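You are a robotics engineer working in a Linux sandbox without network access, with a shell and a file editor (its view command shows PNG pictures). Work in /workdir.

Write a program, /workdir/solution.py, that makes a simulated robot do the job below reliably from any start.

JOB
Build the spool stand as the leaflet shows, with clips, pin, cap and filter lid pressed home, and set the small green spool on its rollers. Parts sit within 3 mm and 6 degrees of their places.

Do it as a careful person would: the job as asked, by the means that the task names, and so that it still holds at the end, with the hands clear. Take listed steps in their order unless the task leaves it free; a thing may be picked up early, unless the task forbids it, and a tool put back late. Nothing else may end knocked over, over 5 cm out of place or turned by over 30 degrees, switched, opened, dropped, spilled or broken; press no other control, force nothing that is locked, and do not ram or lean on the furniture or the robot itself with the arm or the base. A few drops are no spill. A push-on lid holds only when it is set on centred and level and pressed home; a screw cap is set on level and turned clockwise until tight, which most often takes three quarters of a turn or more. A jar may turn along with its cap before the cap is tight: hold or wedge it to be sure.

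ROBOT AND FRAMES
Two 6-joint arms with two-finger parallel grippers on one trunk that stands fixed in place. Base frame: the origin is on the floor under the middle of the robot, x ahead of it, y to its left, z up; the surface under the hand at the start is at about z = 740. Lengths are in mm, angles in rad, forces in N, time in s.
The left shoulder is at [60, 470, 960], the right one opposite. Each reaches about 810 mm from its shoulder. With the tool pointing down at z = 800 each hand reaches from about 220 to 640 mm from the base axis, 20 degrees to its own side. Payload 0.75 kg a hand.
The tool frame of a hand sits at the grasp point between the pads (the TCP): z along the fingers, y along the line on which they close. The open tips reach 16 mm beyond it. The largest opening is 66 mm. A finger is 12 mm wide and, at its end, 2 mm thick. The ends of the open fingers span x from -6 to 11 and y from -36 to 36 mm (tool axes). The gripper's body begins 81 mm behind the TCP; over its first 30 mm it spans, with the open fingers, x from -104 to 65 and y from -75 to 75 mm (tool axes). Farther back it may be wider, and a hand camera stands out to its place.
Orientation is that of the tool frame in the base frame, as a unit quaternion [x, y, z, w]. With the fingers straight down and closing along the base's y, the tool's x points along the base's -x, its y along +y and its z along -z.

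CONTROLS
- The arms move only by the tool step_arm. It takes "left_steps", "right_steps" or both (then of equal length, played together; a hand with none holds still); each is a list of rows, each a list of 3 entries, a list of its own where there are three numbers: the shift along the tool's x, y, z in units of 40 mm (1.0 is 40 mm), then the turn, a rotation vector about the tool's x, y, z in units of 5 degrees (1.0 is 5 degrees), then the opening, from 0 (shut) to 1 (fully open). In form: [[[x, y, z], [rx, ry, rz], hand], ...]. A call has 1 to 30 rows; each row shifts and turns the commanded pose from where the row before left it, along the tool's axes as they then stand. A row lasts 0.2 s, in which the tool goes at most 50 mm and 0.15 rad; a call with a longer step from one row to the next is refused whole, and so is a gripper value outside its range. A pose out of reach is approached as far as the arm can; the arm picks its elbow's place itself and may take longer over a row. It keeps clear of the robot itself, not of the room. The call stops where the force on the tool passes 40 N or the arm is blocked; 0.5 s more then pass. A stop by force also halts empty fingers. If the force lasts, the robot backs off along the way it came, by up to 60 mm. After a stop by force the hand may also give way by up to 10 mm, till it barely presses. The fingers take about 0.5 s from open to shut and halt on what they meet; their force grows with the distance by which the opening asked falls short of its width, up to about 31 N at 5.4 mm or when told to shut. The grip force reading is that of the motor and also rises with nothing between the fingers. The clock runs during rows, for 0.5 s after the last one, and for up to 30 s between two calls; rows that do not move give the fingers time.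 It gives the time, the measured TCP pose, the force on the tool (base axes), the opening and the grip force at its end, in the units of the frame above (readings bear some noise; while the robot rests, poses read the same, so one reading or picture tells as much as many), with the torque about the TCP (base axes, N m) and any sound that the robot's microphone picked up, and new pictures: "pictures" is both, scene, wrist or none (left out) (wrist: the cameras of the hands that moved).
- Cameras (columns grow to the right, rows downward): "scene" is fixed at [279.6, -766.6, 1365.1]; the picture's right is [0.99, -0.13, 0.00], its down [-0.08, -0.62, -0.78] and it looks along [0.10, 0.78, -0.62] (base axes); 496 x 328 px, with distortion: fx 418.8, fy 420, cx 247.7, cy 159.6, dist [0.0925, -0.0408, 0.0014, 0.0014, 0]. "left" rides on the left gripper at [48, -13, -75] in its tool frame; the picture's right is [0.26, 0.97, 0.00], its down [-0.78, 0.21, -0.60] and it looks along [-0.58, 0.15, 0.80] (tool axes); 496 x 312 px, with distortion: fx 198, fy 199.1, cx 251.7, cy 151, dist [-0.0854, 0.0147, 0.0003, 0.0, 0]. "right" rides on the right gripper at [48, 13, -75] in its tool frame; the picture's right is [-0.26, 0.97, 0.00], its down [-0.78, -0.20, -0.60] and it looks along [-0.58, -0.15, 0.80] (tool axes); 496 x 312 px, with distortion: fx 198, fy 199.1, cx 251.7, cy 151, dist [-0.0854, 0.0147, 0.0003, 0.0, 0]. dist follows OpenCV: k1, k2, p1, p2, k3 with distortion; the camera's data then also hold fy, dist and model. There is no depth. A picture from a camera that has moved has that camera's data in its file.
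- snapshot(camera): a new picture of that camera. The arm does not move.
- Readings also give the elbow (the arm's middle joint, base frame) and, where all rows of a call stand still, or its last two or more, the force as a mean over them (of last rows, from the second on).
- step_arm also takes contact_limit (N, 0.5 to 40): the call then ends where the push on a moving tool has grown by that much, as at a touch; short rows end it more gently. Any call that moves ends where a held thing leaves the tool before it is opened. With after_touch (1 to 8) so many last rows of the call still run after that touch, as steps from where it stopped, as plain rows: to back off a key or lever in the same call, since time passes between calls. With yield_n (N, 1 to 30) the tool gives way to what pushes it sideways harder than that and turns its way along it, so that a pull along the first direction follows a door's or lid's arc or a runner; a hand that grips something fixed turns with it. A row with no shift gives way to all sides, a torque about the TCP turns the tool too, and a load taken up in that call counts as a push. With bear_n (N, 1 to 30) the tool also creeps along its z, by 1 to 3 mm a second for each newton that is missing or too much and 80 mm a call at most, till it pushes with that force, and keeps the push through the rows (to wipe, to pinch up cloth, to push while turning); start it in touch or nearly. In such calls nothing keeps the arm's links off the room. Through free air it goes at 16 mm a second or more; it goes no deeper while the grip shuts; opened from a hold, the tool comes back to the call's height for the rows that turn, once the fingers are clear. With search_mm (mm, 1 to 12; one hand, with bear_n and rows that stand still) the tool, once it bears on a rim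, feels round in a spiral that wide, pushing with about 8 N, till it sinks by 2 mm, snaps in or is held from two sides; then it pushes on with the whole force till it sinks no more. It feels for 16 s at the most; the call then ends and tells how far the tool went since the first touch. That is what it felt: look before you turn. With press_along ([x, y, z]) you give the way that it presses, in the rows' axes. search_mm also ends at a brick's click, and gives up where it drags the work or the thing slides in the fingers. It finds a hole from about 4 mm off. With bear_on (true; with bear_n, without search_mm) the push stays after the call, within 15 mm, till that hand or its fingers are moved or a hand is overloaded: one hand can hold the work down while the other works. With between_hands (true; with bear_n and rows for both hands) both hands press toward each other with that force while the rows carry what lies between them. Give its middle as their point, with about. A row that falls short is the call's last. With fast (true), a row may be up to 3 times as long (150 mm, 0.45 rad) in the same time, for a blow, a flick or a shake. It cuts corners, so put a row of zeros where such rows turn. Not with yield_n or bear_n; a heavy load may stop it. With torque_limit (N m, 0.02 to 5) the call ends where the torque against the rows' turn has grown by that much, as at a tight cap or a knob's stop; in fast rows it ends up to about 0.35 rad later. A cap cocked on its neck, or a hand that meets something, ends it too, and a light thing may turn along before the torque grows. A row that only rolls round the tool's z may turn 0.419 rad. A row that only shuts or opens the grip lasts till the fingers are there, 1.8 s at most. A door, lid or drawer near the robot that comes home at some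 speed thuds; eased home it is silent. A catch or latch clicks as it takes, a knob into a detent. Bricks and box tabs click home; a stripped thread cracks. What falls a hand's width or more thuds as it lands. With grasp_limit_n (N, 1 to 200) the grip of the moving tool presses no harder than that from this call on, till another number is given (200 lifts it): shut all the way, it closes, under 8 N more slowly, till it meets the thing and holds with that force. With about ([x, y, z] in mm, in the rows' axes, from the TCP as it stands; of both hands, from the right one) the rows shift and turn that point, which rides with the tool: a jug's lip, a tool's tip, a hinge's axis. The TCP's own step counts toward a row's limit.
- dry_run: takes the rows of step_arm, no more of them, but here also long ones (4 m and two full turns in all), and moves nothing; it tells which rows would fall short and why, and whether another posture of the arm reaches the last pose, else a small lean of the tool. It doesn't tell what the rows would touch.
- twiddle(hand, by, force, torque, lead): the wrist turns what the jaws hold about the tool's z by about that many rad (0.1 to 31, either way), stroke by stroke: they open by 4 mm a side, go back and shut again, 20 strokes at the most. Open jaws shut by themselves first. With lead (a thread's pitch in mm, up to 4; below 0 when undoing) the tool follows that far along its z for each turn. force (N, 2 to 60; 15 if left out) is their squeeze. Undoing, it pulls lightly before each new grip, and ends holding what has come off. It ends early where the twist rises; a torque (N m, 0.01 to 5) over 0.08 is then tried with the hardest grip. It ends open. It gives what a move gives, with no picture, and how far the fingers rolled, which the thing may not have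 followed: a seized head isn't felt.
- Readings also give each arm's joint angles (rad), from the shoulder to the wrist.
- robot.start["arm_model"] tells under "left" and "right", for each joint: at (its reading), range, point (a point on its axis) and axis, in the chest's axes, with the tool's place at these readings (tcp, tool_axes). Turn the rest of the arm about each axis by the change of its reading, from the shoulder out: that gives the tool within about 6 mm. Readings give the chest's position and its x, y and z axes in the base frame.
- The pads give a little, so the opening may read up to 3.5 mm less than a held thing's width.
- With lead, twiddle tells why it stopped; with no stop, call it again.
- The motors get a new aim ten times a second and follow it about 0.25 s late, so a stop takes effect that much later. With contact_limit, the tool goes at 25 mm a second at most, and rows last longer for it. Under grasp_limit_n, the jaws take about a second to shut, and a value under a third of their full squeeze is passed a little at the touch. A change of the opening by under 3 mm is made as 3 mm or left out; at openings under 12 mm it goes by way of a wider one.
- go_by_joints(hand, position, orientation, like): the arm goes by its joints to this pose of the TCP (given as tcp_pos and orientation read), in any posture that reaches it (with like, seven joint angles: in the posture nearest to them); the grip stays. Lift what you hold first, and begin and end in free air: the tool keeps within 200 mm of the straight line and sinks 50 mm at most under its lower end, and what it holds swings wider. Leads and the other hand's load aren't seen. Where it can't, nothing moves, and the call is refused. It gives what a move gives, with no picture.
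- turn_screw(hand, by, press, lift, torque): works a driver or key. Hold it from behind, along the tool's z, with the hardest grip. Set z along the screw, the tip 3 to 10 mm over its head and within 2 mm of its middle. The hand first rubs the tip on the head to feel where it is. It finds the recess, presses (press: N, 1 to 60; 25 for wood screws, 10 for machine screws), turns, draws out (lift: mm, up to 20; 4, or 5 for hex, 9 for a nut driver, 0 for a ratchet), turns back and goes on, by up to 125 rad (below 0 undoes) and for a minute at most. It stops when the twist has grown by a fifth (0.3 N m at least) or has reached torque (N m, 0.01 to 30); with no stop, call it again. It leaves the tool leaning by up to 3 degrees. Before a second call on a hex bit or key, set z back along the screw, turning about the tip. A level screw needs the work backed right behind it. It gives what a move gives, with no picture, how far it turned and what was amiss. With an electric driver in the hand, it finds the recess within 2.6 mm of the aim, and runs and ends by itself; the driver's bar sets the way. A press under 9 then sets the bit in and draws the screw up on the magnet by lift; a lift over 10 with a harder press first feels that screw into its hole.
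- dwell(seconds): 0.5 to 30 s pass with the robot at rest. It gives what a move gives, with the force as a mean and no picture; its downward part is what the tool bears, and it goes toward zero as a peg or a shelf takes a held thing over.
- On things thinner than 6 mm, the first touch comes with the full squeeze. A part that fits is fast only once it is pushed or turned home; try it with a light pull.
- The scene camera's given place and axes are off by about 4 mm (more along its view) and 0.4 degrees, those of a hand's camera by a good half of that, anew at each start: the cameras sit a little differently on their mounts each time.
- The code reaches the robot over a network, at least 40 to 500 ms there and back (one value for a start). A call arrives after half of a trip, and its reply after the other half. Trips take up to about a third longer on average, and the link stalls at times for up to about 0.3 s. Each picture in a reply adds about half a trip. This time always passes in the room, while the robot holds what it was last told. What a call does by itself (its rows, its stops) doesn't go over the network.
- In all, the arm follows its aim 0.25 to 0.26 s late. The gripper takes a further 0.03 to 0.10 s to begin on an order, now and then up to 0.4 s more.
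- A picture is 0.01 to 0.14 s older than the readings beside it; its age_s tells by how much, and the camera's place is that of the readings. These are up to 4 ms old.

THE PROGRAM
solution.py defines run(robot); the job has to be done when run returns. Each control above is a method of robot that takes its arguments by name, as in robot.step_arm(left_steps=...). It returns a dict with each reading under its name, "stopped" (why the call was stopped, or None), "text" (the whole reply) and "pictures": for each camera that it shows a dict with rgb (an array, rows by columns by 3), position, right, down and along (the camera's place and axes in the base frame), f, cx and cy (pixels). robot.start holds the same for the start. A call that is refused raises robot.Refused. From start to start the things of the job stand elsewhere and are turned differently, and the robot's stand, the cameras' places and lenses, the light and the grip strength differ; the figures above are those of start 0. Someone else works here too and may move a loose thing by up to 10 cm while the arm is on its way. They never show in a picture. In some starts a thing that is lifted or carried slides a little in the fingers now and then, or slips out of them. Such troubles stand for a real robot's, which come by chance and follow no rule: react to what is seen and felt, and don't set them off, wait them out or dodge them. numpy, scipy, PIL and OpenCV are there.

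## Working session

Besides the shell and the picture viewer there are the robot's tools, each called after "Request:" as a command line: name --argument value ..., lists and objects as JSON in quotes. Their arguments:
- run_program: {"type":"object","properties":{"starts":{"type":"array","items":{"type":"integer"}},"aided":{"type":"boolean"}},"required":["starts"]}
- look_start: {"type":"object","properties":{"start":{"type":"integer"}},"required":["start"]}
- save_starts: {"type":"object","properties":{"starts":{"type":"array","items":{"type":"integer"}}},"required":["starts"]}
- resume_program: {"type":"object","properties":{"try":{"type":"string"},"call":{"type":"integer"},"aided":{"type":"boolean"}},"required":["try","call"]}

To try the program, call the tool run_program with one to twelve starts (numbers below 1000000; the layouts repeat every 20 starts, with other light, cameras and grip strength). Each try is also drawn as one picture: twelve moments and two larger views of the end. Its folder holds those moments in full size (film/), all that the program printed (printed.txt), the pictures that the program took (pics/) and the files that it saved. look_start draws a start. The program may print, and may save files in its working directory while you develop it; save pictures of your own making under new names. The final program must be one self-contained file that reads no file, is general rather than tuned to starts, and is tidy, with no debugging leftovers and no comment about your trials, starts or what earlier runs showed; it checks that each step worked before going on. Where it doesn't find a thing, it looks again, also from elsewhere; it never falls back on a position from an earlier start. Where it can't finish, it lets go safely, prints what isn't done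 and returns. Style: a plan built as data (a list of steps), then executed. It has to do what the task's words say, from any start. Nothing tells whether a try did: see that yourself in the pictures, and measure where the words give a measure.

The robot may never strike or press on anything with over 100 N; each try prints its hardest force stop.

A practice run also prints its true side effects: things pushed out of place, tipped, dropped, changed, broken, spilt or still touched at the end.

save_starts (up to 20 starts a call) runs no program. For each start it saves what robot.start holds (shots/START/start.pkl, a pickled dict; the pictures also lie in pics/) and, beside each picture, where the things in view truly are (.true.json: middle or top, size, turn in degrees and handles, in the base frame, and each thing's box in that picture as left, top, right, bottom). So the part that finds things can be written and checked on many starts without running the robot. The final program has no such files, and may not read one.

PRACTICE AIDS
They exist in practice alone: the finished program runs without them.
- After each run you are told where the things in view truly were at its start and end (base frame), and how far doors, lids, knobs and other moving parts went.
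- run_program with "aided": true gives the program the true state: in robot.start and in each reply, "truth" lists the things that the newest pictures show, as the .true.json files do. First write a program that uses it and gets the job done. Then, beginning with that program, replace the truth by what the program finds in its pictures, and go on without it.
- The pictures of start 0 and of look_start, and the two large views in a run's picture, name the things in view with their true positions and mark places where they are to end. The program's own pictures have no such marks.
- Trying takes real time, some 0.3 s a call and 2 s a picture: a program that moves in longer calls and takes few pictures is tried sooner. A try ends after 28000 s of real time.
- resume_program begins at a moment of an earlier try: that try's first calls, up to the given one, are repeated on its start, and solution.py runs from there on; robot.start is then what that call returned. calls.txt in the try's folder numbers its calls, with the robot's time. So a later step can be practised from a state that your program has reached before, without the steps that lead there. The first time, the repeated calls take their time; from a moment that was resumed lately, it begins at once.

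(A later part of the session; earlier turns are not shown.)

```bash
cd /workdir && cat src/l_shop.py src/j_ground.py
```

```text
# ---------------------------------------------------------------- the workshop

FAMILIES = (("cheek",), ("roller",), ("spool",), ("clip",), ("pot", "lid"), ("wad", "cap"), ("pulley",), ("holder",))
OTHER = {"left": "right", "right": "left"}
CRUISE_Z, ABOVE_ALL_Z = 950.0, 912.0
COMFORT_REACH, ELBOW_ROOM, TRUNK_X = 585.0, 185.0, 210.0
NUDGED = spread((4, 4, 0), (0, 0, 4))
STRAYED = spread((4, 4, 2), (0.5, 0.5, 4))
BASE_HOLDS = [((POT_X, 32.3 * side, -11), yaw, 50.0) for side in (1, -1) for yaw in (0, np.pi)] + [
    ((94.2, 0, -11), yaw, 66.0) for yaw in both(np.pi / 2)]


class Trouble(Exception):
    """Something went wrong that a fresh attempt may mend."""


def lattice(*extents):
    return np.stack(np.meshgrid(*[np.linspace(a, b, 2 + int((b - a) / 14)) for a, b in extents]), -1).reshape(-1, 3)


GRIPPER_BODY = np.vstack([lattice((-17, 17), (-75, 75), (-100, -81)), lattice((20, 65), (-24, 24), (-90, -68)),
                          lattice((-104, 25), (-28, 28), (-140, -103))])
FINGER_SKIN = np.vstack([FINGER_TIP + t * (FINGER_WAIST - FINGER_TIP) for t in np.linspace(0, 1, 9)] + [FINGER_ROOT])


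def hand_points(opening):
    return np.vstack([GRIPPER_BODY] + [(FINGER_SKIN + (0, opening / 2, 0)) * (1, side, 1) for side in (1, -1)])


def overhang(T):
    """How far the gripper reaches past the work, toward the leaflet that leans back behind it."""
    return max(0.0, (carry(T, GRIPPER_BODY) @ (1, 0, -0.3)).max() + 0.3 * TABLE_Z - 590)


def raised(T, height):
    return shift(z=height) @ T


def drawn_back(T, distance):
    return T @ shift(z=-distance)


def lifted(side, T, height):
    """The pose at this height above another, drawn in toward the shoulder if it would be out of reach."""
    T = raised(T, max(0.0, height - T[2, 3]))
    wrist = T[:3, 3] - HAND_LENGTH * T[:3, 2] - shoulder(side)
    level = np.sqrt(max(594.0 ** 2 - wrist[2] ** 2, 0.0))
    return shift(*(wrist[:2] * min(0.0, level / np.linalg.norm(wrist[:2]) - 1))) @ T


def bearing(side, point):
    away = point - shoulder(side)
    return np.arctan2(away[1], away[0])


def viewpoint(hand, target, height, swing, least_lean=-10):
    """A tool pose whose camera looks at a point from this height, swung aside from the shoulder's line of sight."""
    for lean in np.arange(least_lean, 41, 5) * DEG:
        camera = downward(bearing(hand.side, target) + swing, lean) @ hand.camera.value
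        camera[:3, 3] = target + camera[:3, 2] * height / camera[2, 2]
        if within_reach(hand.side, camera @ inverse(hand.camera.value)):
            return camera @ inverse(hand.camera.value)
    return None


def lean_needed(side, places, point, yaws):
    """The least lean (degrees) that brings a point of the base within reach, leaning along one of these yaws."""
    away = spots(places, np.array([point]))[:, 0] - shoulder(side)[:2]
    far = np.linalg.norm(away, axis=1)
    along = far if yaws is None else np.max(
        [away[:, 0] * np.cos(places[:, 2] + yaw) + away[:, 1] * np.sin(places[:, 2] + yaw) for yaw in yaws], 0)
    room = COMFORT_REACH ** 2 - far ** 2 + along ** 2
    needed = np.where(room > 0, along - np.sqrt(np.abs(room)), HAND_LENGTH)
    return np.arcsin(np.clip(needed / HAND_LENGTH, 0, 1)) / DEG


def awkwardness(places):
    along, square = (0, np.pi), np.arange(4) * np.pi / 2
    leans = np.array([lean_needed("left", places, (CRADLE_X, y), along) for y in both(SLOT_Y)]
                     + [lean_needed("left", places, (CRADLE_X + x, 0), None) for x in both(NOTCH_X)]
                     + [lean_needed("right", places, (CRADLE_X + x, y), square) for x in both(NOTCH_X) for y in both(SLOT_Y)]
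                     + [lean_needed("right", places, (x, 0), None) for x in (POT_X, PIN_X)])
    return leans.max(0) + 0.4 * leans.mean(0)


class Shop:
    """The two hands and what they know of the table."""

    def __init__(self, robot):
        self.belief, self.ground = Belief(), Ground()
        self.hands = {side: Hand(robot, side, self.belief) for side in OTHER}
        self.sight = Sight(self.belief, self.hands.values())
        self.base, self.base_found = Body("base", flat(420, 0, DECK_Z)), False
        self.working, self.laid_out, self.seats = None, None, {}
        for hand in self.hands.values():
            self.sight.calibrate_camera(hand)

    def use(self, side):
        """The hand of this side, once the other one is out of its way."""
        if self.working != side:
            self.park(self.hands[OTHER[side]])
            self.working = side
        return self.hands[side]

    def park(self, hand):
        self.travel(hand, shift(330, 0.8 * shoulder(hand.side)[1], 1000) @ downward(0), CRUISE_Z)

    def loose(self, *kinds):
        """The parts of these kinds that are not built in yet, those that were seen most often first."""
        bodies = [body for body in self.sight.bodies if body.kind in kinds and body not in self.seats]
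        return sorted(bodies, key=lambda body: -body.sightings)

    def loads(self, hand):
        return [body for body in self.sight.bodies if body.carrier is hand]

    def travel(self, hand, goal, height, look=False):
        """Goes up, across and down to a pose, at this height or as much higher as the things in the way need."""
        for height in height + np.arange(8) * 20:
            ways = [lifted(hand.side, hand.pose, height), lifted(hand.side, goal, height)]
            if min(self.clearance(hand, T, hand.grip) for T in hand.path(*ways, 130.0)) > 22:
                break
        if hand.adrift:
            hand.go(ways.pop(0), speed=200.0, free=False)
            hand.resync()
        return hand.go(*ways, goal, speed=200.0, look=look)

    def clearance(self, hand, T, opening, ignored=None):
        """How near the hand and its load come to any known thing in this pose."""
        loads = [body for body in self.loads(hand) if body is not ignored]
        points = carry(T, np.vstack([hand_points(opening)] + [
            carry(load.value, lattice(*zip(load.shape.low, load.shape.high))) for load in loads]))
        near = [body for body in self.sight.bodies if body not in loads + [ignored]
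                and np.linalg.norm(body.position - T[:3, 3]) < 170 + body.shape.radius]
        return min([solid.distance(carry(inverse(body.pose), points)).min()
                    for body in near for solid in body.shape.solids if not solid.cut] + [50.0])

    def look_at(self, hand, target, height, swing):
        """Takes a picture of a point of the table, from above the spool's height if that might stand anywhere."""
        lowest = TABLE_Z if self.sight.of_kind("spool") else ABOVE_ALL_Z
        self.use(hand.side)
        for height in height + np.arange(6) * 20:
            T = viewpoint(hand, np.array([*target, TRAY_Z]), height, swing * DEG)
            if T is not None and T[2, 3] > lowest and self.clearance(hand, T, hand.grip) > 25:
                return self.travel(hand, T, min(T[2, 3], CRUISE_Z), look=True)
        return False

    def watch(self, hand):
        """Has the other hand look at the base and this hand's load, and withdraw again; tells whether it saw the base."""
        other, target = self.hands[OTHER[hand.side]], np.r_[hand.position[:2], DECK_Z + 40]
        arm, along = KDTree(arm_points(hand.side, hand.pose)), heading(self.base.pose) - bearing(other.side, target)
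        swings = sorted(np.arange(-75, 76, 15) * DEG, key=lambda swing: abs(wrap(swing - along, np.pi)))
        for T in filter(np.any, (viewpoint(other, target, height, swing, 15) for swing in swings for height in (180, 210))):
            points = arm_points(other.side, T)
            if arm.query(points)[0].min() > ELBOW_ROOM and points[-6:, 0].min() > TRUNK_X and not overhang(T):
                other.grip = FULL_OPENING
                self.travel(other, T, T[2, 3], look=True)
                seen = self.sight.track(other, self.base, SHOVED) or self.sight.relocate(other, self.base)
                log('watch', seen, '%.0f %.2f' % (wrap(heading(T) - heading(self.base.pose), np.pi) / DEG, self.sight.worth), notes(other)); shot(self, other, 'watch', True)  # dev
                for load in self.loads(hand) * seen:
                    self.belief.doubt(load, spread(0.3, 0.3))
                    self.sight.track(other, load)
                self.park(other)
                return seen
        log('nowatch')  # dev
        return False

    def take_stock(self, hand):
        """Brings what is known of the loose things up to date with the hand's picture."""
        if self.base_found:
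            self.sight.track(hand, self.base, SHOVED, recalibrate=True)
        else:
            self.base_found = self.sight.relocate(hand, self.base)
        for body in self.sight.bodies:
            if body.carrier is None and body is not self.base and np.linalg.norm(body.position - hand.position) < 330:
                drift = SHOVED if body.kind == "spool" else STRAYED
                if not self.sight.track(hand, body, drift) and self.sight.missing(hand, body):
                    self.forget(body)
        for family in FAMILIES:
            self.discover(hand, family)
        self.sight.mask_whole_fingers(hand)
        self.ground.add(hand, self.base if self.base_found else None)
        shot(self, hand, 'stock')  # dev

    def discover(self, hand, family):
        """Takes in new parts of one colour. Where one kind seems too many, its look-alikes are told apart afresh."""
        for kind in family if len(family) > 1 else ():
            for body in self.loose(kind) if len(self.sight.of_kind(kind)) > KIT[kind] else ():
                self.forget(body)
        built = Counter(body.kind for body in self.seats)
        kinds = [kind for kind in family if built[kind] < max(KIT[kind], 1)]
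        if kinds:
            self.sight.discover(hand, kinds)

    def forget(self, body):
        log('forget', body.kind, body.position)  # dev
        self.belief.drop(body)
        self.seats.pop(body, None)

    def knows(self, count, kinds):
        """Whether so many loose parts are known; one that may have fallen anyhow needs a second sighting."""
        return count <= sum(body.sightings > 0 or body.kind not in self.sight.fallen for body in self.loose(*kinds))

    def review(self, hand, place):
        """Has a fresh look at what is around a place."""
        if self.look_at(hand, place, 220, 0):
            self.take_stock(hand)

    def look_around(self, side, views, until=lambda: False):
        """Looks from one viewpoint after another, unless what is sought is known."""
        sign = 1 if side == "left" else -1
        for x, y, height, swing in views:
            if not until() and self.look_at(self.hands[side], (x, sign * y), height, sign * swing):
                self.take_stock(self.hands[side])

    def search(self, side, near, found):
        """Looks for something with this hand, around a place first, and then with the other hand."""
        for side in (side, OTHER[side]):
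            x, y = near[0], near[1] * (1 if side == "left" else -1)
            views = sorted(SURVEY + SEARCH, key=lambda view: np.hypot(view[0] - x, view[1] - y))
            self.look_around(side, [(x, y, 220, swing) for swing in (40, -40, 0) if y > -120] + views, found)
        return found()

    def find_base(self, side):
        if not self.search(side, self.base.position, lambda: self.base_found):
            raise Trouble("the base is nowhere to be seen")

    def see_base(self, hand):
        """Tracks the base in the newest picture, or else from farther off; tells whether that picture served."""
        if self.sight.track(hand, self.base, SHOVED):
            return True
        log('base unseen %.2f' % self.sight.worth); shot(self, hand, 'nobase', True)  # dev
        if not (self.loads(hand) and self.watch(hand)):
            self.base_found = False
            self.find_base(OTHER[hand.side] if self.loads(hand) else hand.side)
        return False

    def place_of_base(self):
        return np.r_[self.base.position[:2], heading(self.base.pose)]

    def best_base_hold(self, route):
        """The hand and hold that take the base farthest along its route."""
        options = []
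        for side in self.hands:
            for point, yaw, opening in BASE_HOLDS:
                outer = np.array([point[:2]]) + unit(np.array([point[0] - POT_X, point[1]])) * (opening / 2 + 4)
                room = self.ground.room_at(spots(route, outer))[:, 0]
                for lean in np.arange(-20, 31, 10) * DEG:
                    grip, count = hold(point, yaw, lean), 0
                    tools = [flat(x, y, DECK_Z, turn) @ grip for x, y, turn in route]
                    if not within_reach(side, raised(tools[0], 50)) or room[0] < 3:
                        continue
                    while (count < len(route) and within_reach(side, tools[count]) and room[count] > 1 and
                           abs(joints_for(side, tools[count])[5] - joints_for(side, tools[max(count - 1, 0)])[5]) < 1):
                        count += 1
                    options.append((count - 0.1 * abs(lean) / DEG, count, side, grip, opening))
        return max(options, key=lambda option: option[0], default=(0, 0, None, None, 0))[1:]

    def position_base(self):
        """Slides the base over the bare table to where both hands reach all its seats with ease."""
        worthwhile = 4
        for _ in range(8):
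            self.find_base("right")
            self.ground.draw()
            route = self.ground.route(self.place_of_base(), awkwardness)
            now, then = awkwardness(route[[0, -1]])
            count, side, grip, opening = self.best_base_hold(route)
            log('route', len(route), route[0] * (1, 1, 1 / DEG), route[-1] * (1, 1, 1 / DEG), '%.0f -> %.0f' % (now, then), count, side)  # dev
            if now < then + worthwhile or count < 2:
                return
            hand = self.use(side)
            if self.grasp_base(hand, grip, opening):
                self.drag_base(hand, route[:count])
                hand.set_grip(opening)
                hand.go(raised(hand.pose, 60), look=True, free=False)
                if self.see_base(hand):
                    self.take_stock(hand)
                worthwhile += 2

    def grasp_base(self, hand, grip, opening):
        """Grips the base between its pot hole and its rim, unless it has been moved meanwhile."""
        hand.grip, expected = opening, self.base.pose
        self.travel(hand, raised(expected @ grip, 50), 880.0, look=True)
        for _ in range(4):
            if not self.see_base(hand) or np.abs(gap(expected, self.base.pose) / NUDGED.clip(1e-2)).max() > 3:
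                return False
            above = raised(self.base.pose @ grip, 22)
            if (np.abs(gap(hand.pose, above)[:3]) < (1.5, 1.5, 4)).all():
                break
            hand.settle(above, (1.5, 1.5, 4), look=True)
        hand.go(self.base.pose @ grip, speed=60, free=False)
        log('base down', fmt(gap(hand.pose, self.base.pose @ grip)))  # dev
        if gap(self.base.pose @ grip, hand.pose)[2] < 5:
            hand.set_grip(0)
            if hand.opening > 25:
                return True
            hand.set_grip(opening)
        hand.go(raised(hand.pose, 40), free=False)
        return False

    def drag_base(self, hand, route):
        self.belief.doubt(self.base, spread((1.5, 1.5, 0), (0, 0, 1)))
        grip = inverse(self.base.pose) @ hand.pose
        tools = [flat(x, y, DECK_Z, turn) @ grip for x, y, turn in route]
        moving, lead = hand.go(*tools, speed=60, free=False), np.zeros(6)
        for _ in range(3):
            behind = gap(hand.pose, tools[-1]) * (1, 1, 0, 0, 0, 1)
            if moving and np.linalg.norm(behind[:2]) > 4:
                lead += 0.8 * behind
                moving = hand.go(nudge(tools[-1], lead), speed=40, free=False)
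                log('slid', fmt(gap(hand.pose, tools[-1])), hand.force)  # dev
        T = hand.pose @ inverse(grip)
        log('slid', fmt(gap(T, flat(*route[-1, :2], DECK_Z, route[-1, 2]))), hand.force, notes(hand))  # dev
        self.base.value = flat(T[0, 3], T[1, 3], DECK_Z, heading(T))
        self.belief.doubt(self.base, spread((6, 6, 0), (0, 0, 4)))
        hand.go(hand.pose, free=False)


# ---------------------------------------------------------------- room on the table

CELL, MAP_CORNER, MAP_SIZE = 4.0, np.array([140.0, -340.0]), (150, 190)
BASE_RIM = np.array([[x, y] for x in np.linspace(-114, 114, 13) for y in both(50)]
                    + [[x, y] for x in both(122.5) for y in np.linspace(-42, 42, 5)])


def spots(places, points):
    """Where points of the base come to lie for each of its places (x, y, yaw)."""
    turned = np.exp(1j * places[..., 2:]) * (points[:, 0] + 1j * points[:, 1])
    return places[..., None, :2] + np.stack([turned.real, turned.imag], -1)


class Ground:
    """A map of the bare table, over which the base can slide."""

    def __init__(self):
        self.shots, self.room = [], None

    def add(self, hand, base):
        self.shots.append((hand, hand.joints, hand.view, hand.view.hidden.copy(), base and base.pose))

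    def draw(self):
        """Works out, for each cell, how far it is to anything that is not bare table."""
        cells = np.c_[np.indices(MAP_SIZE).reshape(2, -1).T * CELL + MAP_CORNER, np.full(np.prod(MAP_SIZE), TABLE_Z)]
        bare = np.zeros(len(cells), bool)
        for hand, joints, view, hidden, base in self.shots:
            seen = carry(inverse(tool_pose(hand.side, joints + hand.offsets.value) @ hand.camera.value), cells)
            pixels = view.project(seen)
            near = (seen[:, 2] > 20) & (np.linalg.norm(seen, axis=1) < 480)
            bare |= near & view.shows(pixels) & (view.read(view.labels * (1 - hidden), pixels) == COLOUR["wood"])
            if base is not None:
                bare |= (np.abs(carry(inverse(base), cells)[:, :2]) < (126, 54)).all(1)
        self.room = CELL * (ndimage.distance_transform_edt(ndimage.binary_closing(bare.reshape(MAP_SIZE), iterations=2))
                            - 0.5)

    def room_at(self, points):
        return ndimage.map_coordinates(self.room, np.moveaxis((points - MAP_CORNER) / CELL, -1, 0), order=1)

    def route(self, start, drawback):
        """Places (x, y, yaw) along which the base slides to where the drawback is least."""
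        strides, counts = np.array([8, 8, 5 * DEG]), np.array([26, 26, 56])
        places = start + strides * (np.moveaxis(np.indices(2 * counts + 1), 0, -1) - counts)
        middle = self.room_at(places[..., :2]) > 40
        room = np.full(middle.shape, -1.0)
        room[middle] = self.room_at(spots(places[middle], BASE_RIM)).min(-1)
        away = np.abs((places - start) / strides).max(-1)
        open_ = room > np.where(away < 4, min(room[tuple(counts)] - 1, 4), 4)
        toll = 1 + np.clip(16 - room, 0, None) ** 2 / 20 + np.clip(places[..., 0] - 380, 0, None) / 60
        index = np.arange(room.size).reshape(room.shape)
        ends = np.hstack([np.stack([np.delete(index, k, axis).ravel() for k in (0, -1)]) for axis in range(3)])
        ends = ends[:, open_.ravel()[ends].all(0)]
        cost, before = dijkstra(sparse.csr_matrix((toll.ravel()[ends].mean(0), ends), (room.size,) * 2), False,
                                index[tuple(counts)], return_predecessors=True)
        places, reached = places.reshape(-1, 3), np.flatnonzero(np.isfinite(cost))
        tight = np.clip(12 - room.ravel()[reached], 0, None)
        nodes = [reached[(drawback(places[reached]) + 0.6 * tight + 0.02 * cost[reached]).argmin()]]
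        while before[nodes[-1]] >= 0:
            nodes.append(before[nodes[-1]])
        return ndimage.uniform_filter1d(np.pad(places[nodes[::-1]], ((1, 1), (0, 0)), "edge"), 3, 0, mode="nearest")
```

```bash
cd /workdir && cat src/i_sight.py src/h_hand.py
```

```text
# ---------------------------------------------------------------- seeing

RESTING = spread((25, 25, 0.3), (0.2, 0.2, 10))
FALLEN = spread((25, 25, 7), (3, 3, 10))
SHOVED = spread((25, 25, 0), (0, 0, 10))
PINCH = np.array([5.4, 0.0, 7.0])
SLIPS = [(0.8, 0.3, 0), *[(1, 0.5, way * swing) for swing in (10, 20, 32, 45) for way in (1, -1)], (4, 0.5, 0), (10, 6, 0)]
LEANS = [np.array([np.cos(a), np.sin(a), 0]) * lean * DEG for lean in (10, 20) for a in np.arange(10) * 36 * DEG]
LEAST_AGREEMENT = {"base": 0.8, "holder": 0.6, "pin": 0.6}
LEAST_MERIT = {"holder": 0.3}
FARTHEST_MOVE = 160.0
WORK_ZONE = np.array([[230, -620], [680, 680]])


class Sight:
    """Finds things in the hands' pictures, and refines their poses together with the arms' calibration."""

    def __init__(self, belief, hands):
        self.belief, self.vacated, self.fallen = belief, [], set()
        self.fingers = [finger for hand in hands for finger in hand.fingers]
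        self.worth = 0  # dev

    @property
    def bodies(self):
        return [member for member in self.belief.members if isinstance(member, Body) and member.kind]

    def of_kind(self, kind):
        return [body for body in self.bodies if body.kind == kind]

    def placed(self, hand, first):
        """All shapes in the camera's frame, that of the given body first."""
        to_camera = inverse(hand.camera.pose)
        others = [body for body in self.bodies + self.fingers if body is not first]
        return [(body.shape, to_camera @ body.pose) for body in [first] + others]

    @staticmethod
    def mask_fingers(hand, parts=(FINGER_ROOT,)):
        hand.view.hidden[:] = 0
        for tip in hand.fingers[:2]:
            for points in parts:
                corners = carry(inverse(hand.camera.value) @ tip.value, points * (1, tip.kind[1], 1))
                hand.view.hide(corners[ConvexHull(points).simplices], 2)

    def mask_whole_fingers(self, hand):
        self.mask_fingers(hand, (FINGER_ROOT, np.vstack([FINGER_TIP, FINGER_WAIST])))

    def solve(self, hand, sightings, rounds, scale):
        """Gauss-Newton steps on what the picture shows; returns the information about all estimates."""
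        for _ in range(rounds):
            matrix, pull = self.prior.copy(), -self.prior @ self.moved
            for body, edges in sightings:
                miss, slopes = edges.misses(hand.view, inverse(hand.camera.pose) @ body.pose)
                weight = edges.strength / (1 + (miss / scale) ** 2) / max(0.6, scale) ** 2
                slopes = np.c_[slopes, edges.outward]
                H, g = slopes.T @ (slopes * weight[:, None]), slopes.T @ (weight * miss)
                bloom = H[:6, 6] / (H[6, 6] + 0.35 ** -2)
                A = self.belief.slopes(hand.camera, body)
                matrix += A.T @ (H[:6, :6] - np.outer(bloom, H[6, :6])) @ A
                pull += A.T @ (g[:6] - bloom * g[6])
            step = np.linalg.solve(matrix, pull)
            self.belief.correct(step)
            self.moved += step
        return matrix

    def fit(self, hand, patches, reach):
        """Pulls bodies onto their patches and then onto their edges; returns how well the worst one agrees."""
        self.prior, self.moved = np.linalg.inv(self.belief.cov), np.zeros(len(self.belief.cov))
        sightings = [(body, Edges(np.tile(patch.point, (2, 1)), np.eye(2), np.zeros(2), strength=np.full(2, 8.0),
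                                  found=np.tile(patch.pixel, (2, 1)))) for body, patch in patches.items() if patch]
        matrix = self.solve(hand, sightings, 3, 6.0)
        for reach in [*np.geomspace(reach, 2, 1 + round(1.5 * np.log2(reach / 2))), 2]:
            sightings = []
            for body in patches:
                placed = self.placed(hand, body)
                sightings.append((body, visible_edges(hand.view, placed, 0)))
                if len(sightings[-1][1].points) < 8:
                    return 0.0
                sightings[-1][1].search(hand.view, placed[0][1], reach)
            matrix = self.solve(hand, sightings, 3, 0.22 * reach)
        cov = np.linalg.inv(matrix)
        self.belief.cov, self.sightings = (cov + cov.T) / 2, sightings
        self.surprise = self.moved @ self.prior @ self.moved
        if self.surprise > 45:
            return 0.0
        return min(edges.agreement(hand.view, inverse(hand.camera.pose) @ body.pose) for body, edges in sightings)

    def blur(self, hand, body):
        """How uncertain the place of a body in the picture is, in pixels."""
        middle = carry(inverse(hand.camera.pose) @ body.pose, body.shape.middle)
        slopes = np.c_[np.eye(3), -skew(middle)] @ self.belief.slopes(hand.camera, body)
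        across = (np.eye(3) - np.outer(unit(middle), unit(middle))) @ slopes
        return np.sqrt(np.trace(across @ self.belief.cov @ across.T)) * hand.view.focal[0] / max(middle[2], 30)

    def calibrate_camera(self, hand):
        """Places the camera on the hand by the tips of the empty fingers; tells whether they showed clearly."""
        self.mask_fingers(hand)
        saved = self.belief.save()
        patches = {tip: match_patch(hand.view, self.placed(hand, tip), 0, 16) for tip in hand.fingers[:2]}
        if all(patches.values()) and self.fit(hand, patches, 5) > 0.75:
            return True
        self.belief.restore(saved)
        return False

    def track(self, hand, body, drift=None, recalibrate=False):
        """Refines a body by the newest picture; tells whether it was seen.

        Where that explains the picture better, the body may have drifted, or the arm's calibration be wrong.
        """
        doubts = [{}] + [{body: drift}] * (drift is not None)
        doubts += [{hand.offsets: OFFSET_SIGMA, **{b: SHOVED / 3 for b in self.bodies if b.carrier is None}}] * recalibrate
        return self.best_fit(hand, body, [(body.value, doubt) for doubt in doubts])

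    def track_load(self, hand, body):
        """Tracks a held part, which may have slid or swung between the pads."""
        guesses = [(body.value, {})]
        for slide, aside, swing in SLIPS:
            T = shift(*PINCH) @ spin(Y, swing * DEG) @ shift(*-PINCH) @ body.value
            swung = np.r_[np.cross(Y, T[:3, 3] - PINCH), Y] * 5 * DEG
            sunk = np.r_[hand.pose[2, :3] * (slide, 0, slide), 0, 0, 0]
            guesses.append((T, {body: np.vstack([np.diag(spread((aside, 0.1, aside), 0.3)), swung, sunk])}))
        return self.best_fit(hand, body, guesses)

    def track_seated(self, hand, body, seat, height, play):
        """Tracks a part that has been left at about this height over its seat, where it may also stand higher or lean."""
        def standing(height, lean=0 * Z):
            return nudge(seat, np.r_[height * Z, lean]), {body: play}

        upright = [standing(height), standing(height + 5), (body.value, {body: spread(3, 5)})]
        return self.best_fit(hand, body, upright) or self.best_fit(hand, body, [standing(10, lean) for lean in LEANS])

    def best_fit(self, hand, body, guesses):
        """Fits a body from each guess (pose and doubts) in turn; a later one has to agree clearly better."""
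        self.worth = 0  # dev
        if hand.view is None:
            return False
        self.mask_fingers(hand)
        saved = best = self.belief.save()
        needed, expected = LEAST_AGREEMENT.get(body.kind, 0.5), self.edge_count(hand, body)
        for body.value, doubts in guesses:
            for member, sigma in doubts.items():
                self.belief.doubt(member, sigma)
            agreement = self.follow(hand, body) * min(1.0, 1.2 * self.edge_count(hand, body) / expected)
            if agreement > needed:
                best, needed = self.belief.save(), agreement + 0.08
                self.worth = agreement  # dev
                if hand.offsets in doubts: log('recalibrated %.2f' % agreement)  # dev
            self.belief.restore(saved)
            if needed > 0.95:
                break
        self.belief.restore(best)
        body.sightings += best is not saved
        return best is not saved

    def edge_count(self, hand, body):
        return 1 + len(visible_edges(hand.view, self.placed(hand, body), 0).points)

    def follow(self, hand, body):
        """Fits a body from where it is believed to be; the base's edges count even where shade hides its colour."""
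        blur = self.blur(hand, body)
        patch = match_patch(hand.view, self.placed(hand, body), 0, min(3 * blur + 4, 60))
        if patch.overlap > 0.3 and patch.area > 25:
            return self.fit(hand, {body: patch if blur > 2.5 else None}, np.clip(2 * blur + 2, 3, patch.reach))
        return self.fit(hand, {body: None}, min(2 * blur + 3, 10)) if body.kind == "base" and patch else 0.0

    def missing(self, hand, body):
        """Whether the picture plainly shows that a body is not where it is believed to be."""
        if hand.view is None:
            return False
        self.mask_whole_fingers(hand)
        patch = match_patch(hand.view, self.placed(hand, body), 0, min(3 * self.blur(hand, body) + 4, 30))
        return patch.area > 60 and patch.share > 0.6 and patch.overlap < 0.25

    def crowded(self, body):
        """Whether a body stands where another one is, or a supposed holder where the tray has held another part."""
        taken = [(other.position, 28 if body.kind == "holder" else 14) for other in self.bodies
                 if other is not body and other.carrier is not body] + self.vacated * (body.kind == "holder")
        return any(np.linalg.norm((place - body.position)[:2]) < radius for place, radius in taken)

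    def blobs(self, hand, kind):
        """Middle, area and some rays of each blob in the picture that has this kind's colour; steel shows by shade."""
        self.mask_whole_fingers(hand)
        colour = SHAPES[kind].colour.replace("steel", "black")
        mask = np.uint8((hand.view.labels == COLOUR[colour]) & (hand.view.hidden == 0))
        _, blobs, stats, middles = cv2.connectedComponentsWithStats(
            cv2.morphologyEx(mask, cv2.MORPH_OPEN, np.ones((2 if colour == "black" else 3,) * 2)))
        for blob in 1 + np.argsort(-stats[1:, 4])[:30]:
            area = stats[blob, 4]
            yield middles[blob], area, hand.view.rays(np.argwhere(blobs == blob)[::1 + area // 100, ::-1])

    def discover(self, hand, kinds):
        """Takes in the things of these kinds, all of one colour, that show in the picture and are not known yet."""
        for pixel, area, rays in self.blobs(hand, kinds[0]):
            to_camera = inverse(hand.camera.pose)
            _, _, owner, colour = cast([(body.shape, to_camera @ body.pose) for body in self.bodies], rays)
            explained = colour == COLOUR[SHAPES[kinds[0]].colour] if self.fallen & set(kinds) else owner >= 0
            if explained.mean() < 0.3:
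                self.locate(hand, [Body(kind, np.eye(4)) for kind in kinds], pixel, area)

    def relocate(self, hand, body):
        """Seeks a body all over the picture; tells whether it was found."""
        return any(self.locate(hand, [body], pixel, area) for pixel, area, _ in self.blobs(hand, body.kind))

    def locate(self, hand, bodies, pixel, area):
        """Places whichever of the bodies best explains a blob; tells whether any of them does."""
        saved = best = self.belief.save()
        most, before = LEAST_MERIT.get(bodies[0].kind, 0.5), bodies[0].position
        for body in bodies:
            fallen = body.kind in self.fallen
            for body.value, patch in [guess for attitude in [np.eye(4)] + TOPPLED.get(body.kind, []) * fallen
                                      for guess in self.guesses(hand, body, attitude, pixel, area)]:
                self.belief.reset(body, FALLEN if fallen else RESTING)
                agreement = self.fit(hand, {body: patch}, patch.reach)
                patch = match_patch(hand.view, self.placed(hand, body), 0, 1)
                if (agreement > LEAST_AGREEMENT.get(body.kind, 0.5) and agreement * patch.overlap > most
                        and patch.share > 0.5 and not self.crowded(body)
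                        and not (body.sightings and np.linalg.norm(body.position - before) > FARTHEST_MOVE)):
                    most, best = agreement * patch.overlap, self.belief.save()
                    found = body.kind, body.position, '%.2f %.2f' % (agreement, patch.overlap)  # dev
                self.belief.restore(saved)
        self.belief.restore(best)
        if best is not saved: log('found', *found)  # dev
        return best is not saved

    def guesses(self, hand, body, attitude, pixel, area):
        """The likeliest poses in which a body, resting in this attitude, could make a blob of colour."""
        kind, shape, view, camera = body.kind, body.shape, hand.view, hand.camera.pose
        height = (TABLE_Z if kind == "base" else TRAY_Z) - carry(attitude, shape.corners)[:, 2].min()
        bulk = carry(attitude, shape.solids[0].at[2, 3] * Z)
        ray = camera[:3, :3] @ view.rays(pixel)
        distance = (height + bulk[2] - camera[2, 3]) / min(ray[2], -1e-3)
        x, y, _ = camera[:3, 3] + ray * distance
        radius = shape.radius * view.focal[0] / distance
        in_zone = (WORK_ZONE[0] < (x, y)).all() and ((x, y) < WORK_ZONE[1]).all()
        if not (in_zone and 0.03 < area / radius ** 2 < 8 and distance < (600 if kind == "base" else 380)):
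            return []
        if kind == "holder":
            ring = pixel + 1.1 * radius * np.array([[np.cos(a), np.sin(a)] for a in np.arange(40) * 9 * DEG])
            disc = view.read(view.labels, pixel + np.linspace(0, 1.1, 12)[:, None, None] * (ring - pixel))
            if (np.mean(view.shows(ring) & (view.read(view.labels, ring) == COLOUR["grey"])) < 0.7
                    or np.mean(disc > COLOUR["wood"]) > 0.02):
                return []
        guesses = []
        for yaw in range(0, 360 if tilt(attitude) else SYMMETRY.get(kind, 1), 30 if kind == "clip" else 15):
            body.value = flat(x, y, height, yaw * DEG) @ shift(*-bulk[:2]) @ attitude
            guesses.append((body.value, match_patch(view, self.placed(hand, body), 0, 4 + 0.5 * radius)))
        guesses.sort(key=lambda guess: -guess[1].overlap)
        return [guess for guess in guesses[:4 if kind == "base" or tilt(attitude) else 2] if guess[1].overlap > 0.3]


# ---------------------------------------------------------------- hands

FULL_OPENING = 66.0
OFFSET_SIGMA = np.array([0.8, 0.8, 0.8, 2.5, 2.5, 3.0]) * DEG
SLACK_SIGMA = np.array([0.6, 0.8, 0.8, 2.5, 2.5, 2.5]) * 1e-3
DRAG = np.array([[0, -16, -4, 0, -2, -2], [4, 12.5, 6.5, 0, 0, 3]]).T * 1e-3
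STIFFNESS = np.array([70, 280, 280, 33, 110, 15]) * 1e3
DRAG_NOISE = np.array([1.0, 2.0, 3.0, 3.0, 4.0, 3.0]) * 1e-3


class Hand:
    """One arm: its readings, its estimated true pose, and moves that allow for the joints' friction."""
    carrier = None

    def __init__(self, robot, side, belief):
        self.robot, self.side, self.belief = robot, side, belief
        self.offsets, self.slack = Angles(np.zeros(6)), Angles(np.zeros(6))
        belief.reset(self.offsets, OFFSET_SIGMA)
        belief.reset(self.slack, SLACK_SIGMA)
        self.joints, self.mount, self.cast_colour = None, None, None
        self.fingers = [Body((name, side), np.eye(4), self) for name in ("tip", "blade") for side in (1, -1)]
        self.snapped = self.lost = False
        self.take(robot.start)
        self.command, self.grip, self.adrift = self.reading, FULL_OPENING, True
        self.drag, self.drag_cov = DRAG.copy(), np.tile(np.diag([4e-3, 1e-3]) ** 2, (6, 1, 1))
        self.mount = inverse(self.reading) @ self.view.reported
        self.cast_colour = self.view.cast_colour
        self.camera = Body(None, self.mount, self)
        belief.reset(self.camera, spread(3.0, 0.35))

    @property
    def pose(self):
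        return tool_pose(self.side, self.joints + self.offsets.value + self.slack.value)

    @property
    def position(self):
        return self.pose[:3, 3]

    @property
    def bearing_down(self):
        return self.force[2] > 7

    def twists(self):
        twists = joint_twists(self.side, self.joints + self.offsets.value)
        return [(self.offsets, twists), (self.slack, twists)]

    def take(self, reply):
        """Takes in the readings and the picture of a reply."""
        self.reply, self.view = reply, None
        self.snapped |= "snap" in reply.get("text", "").partition("heard:")[2].partition("\n")[0]
        self.lost |= "left the tool" in reply.get("text", "")
        self.opening, self.squeeze = reply[self.side + "_opening"], reply[self.side + "_finger_force"]
        self.force = np.array(reply.get(self.side + "_mean force", reply[self.side + "_contact_force"]))
        for finger in self.fingers:
            finger.value = shift(y=finger.kind[1] * self.opening / 2)
        turn = Rotation.from_quat(reply[self.side + "_orientation"]).as_matrix()
        if self.side in (reply.get("pictures") or {}):
            self.view = View(reply["pictures"][self.side], self.cast_colour)
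            if self.mount is not None:
                turn = (self.view.reported @ inverse(self.mount))[:3, :3]
        self.reading = pose(reply[self.side + "_tcp_pos"], turn)
        before, self.joints = self.joints, joints_for(self.side, self.reading)
        if before is not None:
            kept = np.exp(-np.linalg.norm(self.joints - before) / 0.25)
            self.slack.value = self.slack.value * kept
            self.belief.fade(self.slack, kept)
            self.belief.doubt(self.slack, SLACK_SIGMA * np.sqrt(1 - kept ** 2))
        return reply

    def aim(self, goal):
        """The joint readings at which the tool truly has this pose."""
        return joints_for(self.side, goal) - self.offsets.value - self.slack.value

    def send(self, commands, look=False, **options):
        """Plays commanded poses as rows, one pose each."""
        for first in range(0, len(commands), 30):
            rows, played = [], [self.command] + commands[first:first + 30]
            for last, command in zip(played, played[1:]):
                step = inverse(last) @ command
                rows.append([list(step[:3, 3] / 40), list(rotvec(step) / DEG / 5), self.grip / FULL_OPENING])
            pictures = {"pictures": "wrist"} if look and first + 30 >= len(commands) else {}
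            reply = self.take(self.robot.step_arm(**{self.side + "_steps": rows}, **pictures, **options))
            self.command = played[-1]
            if reply["stopped"] or "out of reach" in reply["text"]:
                self.command = min((nudge(a, gap(a, b) * t) for a, b in zip(played, played[1:])
                                    for t in np.linspace(0, 1, 21)),
                                   key=lambda T: np.linalg.norm(T[:3, 3] - self.reading[:3, 3]))
                if "measured one" in reply["text"]:
                    self.command = self.resting_command()
                self.drag_cov[:, 0, 0] += 5e-3 ** 2
                self.adrift = True
                return False
        return True

    def resting_command(self):
        """The command under which the arm, on its way down, would come to rest where it is."""
        return tool_pose(self.side, self.joints + self.drag @ (1, 0) + self.drag[:, 1] * (0, 0.7, 0.7, 0, 0, 0))

    def path(self, start, goal, speed):
        """Poses that take the wrist straight to a goal, rolling the way round that it allows."""
        a, b = joints_for(self.side, start), joints_for(self.side, goal)
        roll = (b[0] - a[0]) - (b[5] - a[5]) - (b[3] * np.cos(b[4]) - a[3] * np.cos(a[4]))
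        roll += wrap(heading(goal) - heading(start) - roll)
        start, goal = start @ shift(z=-HAND_LENGTH), goal @ shift(z=-HAND_LENGTH)
        step = gap(start, pose(goal[:3, 3], (spin(Z, -roll) @ goal)[:3, :3]))
        count = int(max(np.linalg.norm(step[:3]), 300 * np.hypot(roll, np.linalg.norm(step[3:]))) / (0.2 * speed)) + 1
        return [nudge(nudge(start, step * t), np.r_[0, 0, 0, 0, 0, roll * t]) @ shift(z=HAND_LENGTH)
                for t in np.arange(1, count + 1) / count]

    def go(self, *goals, speed=150.0, look=False, free=True, push=0.0, **options):
        """Moves through true tool poses, leading each joint by as much as its friction holds it back."""
        start, joints, commands, way = self.pose, self.joints, [], np.zeros(6)
        give = np.r_[-Z, np.cross(self.position, -Z)] @ joint_twists(self.side, joints) * push / STIFFNESS
        for goal in goals:
            for T in self.path(start, goal, speed):
                aim = self.aim(T)
                way, joints = np.clip(0.5 * way + (aim - joints) / 1e-3, -1, 1), aim
                way[0] /= 1 + min(4, ((aim[0] - self.joints[0]) / 0.03) ** 2)
                commands += self.bridge(commands[-1] if commands else self.command,
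                                        tool_pose(self.side, aim + give + self.drag[:, 0] + way * self.drag[:, 1]))
            start = goal
        before = self.joints
        arrived = self.send(commands + commands[-1:], look, **options)
        if arrived and free and not push and not self.bearing_down:
            self.learn_drag(way, np.abs(self.joints - before).max())
        return arrived

    @staticmethod
    def bridge(last, command):
        """The command, in as many rows as its distance from the last one asks for."""
        step = gap(last, command)
        count = int(max(np.linalg.norm(step[:3]) / 48, np.linalg.norm(step[3:]) / 0.145)) + 1
        return [nudge(last, step * (k + 1) / count) for k in range(count)]

    def learn_drag(self, way, travel):
        """Updates each joint's sag and friction from how far it came to rest behind its command."""
        behind = joints_for(self.side, self.command) - self.joints
        for drag, cov, lag, sign, noise in zip(self.drag, self.drag_cov, behind, way, DRAG_NOISE):
            cov += np.diag([(0.015 * travel) ** 2 + (0.6 * noise) ** 2, (0.001 * travel) ** 2])
            slope = np.array([1.0, sign])
            gain = cov @ slope / (slope @ cov @ slope + noise ** 2)
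            drag += gain * (lag - slope @ drag)
            cov -= np.outer(gain, slope @ cov)

    def settle(self, goal, within, tries=4, look=False):
        """Goes to a pose and corrects until the readings put the tool near enough to it."""
        for _ in range(tries):
            self.go(goal, speed=80.0)
            if (np.abs(gap(self.pose, goal)[:3]) < within).all() or self.bearing_down:
                break
        if look:
            self.snapshot()

    def feel_round(self, width):
        """Bears lightly straight down and spirals till what the hand holds sinks in."""
        self.send([self.command] * 2, bear_n=3, search_mm=width, press_along=list(-self.pose[2, :3]))
        self.command, self.adrift = self.resting_command(), True

    def resync(self):
        """In free air: makes the robot's commanded pose a known one again."""
        if not self.adrift:
            return
        with suppress(self.robot.Refused):
            self.take(self.robot.go_by_joints(hand=self.side, position=list(self.command[:3, 3]),
                                              orientation=list(Rotation.from_matrix(self.command[:3, :3]).as_quat())))
            self.adrift = False

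    def snapshot(self):
        self.send([self.command], look=True)

    def set_grip(self, opening, look=False):
        """Moves the fingers, with no lead left on the joints, so that the arm does not creep meanwhile."""
        self.grip = float(np.clip(opening, 0, FULL_OPENING))
        if not opening:
            self.snapped = self.lost = False
        for _ in range(2):
            still = tool_pose(self.side, self.joints + self.drag[:, 0])
            if self.send(self.bridge(self.command, still) + [still] * 2, look):
                break
```

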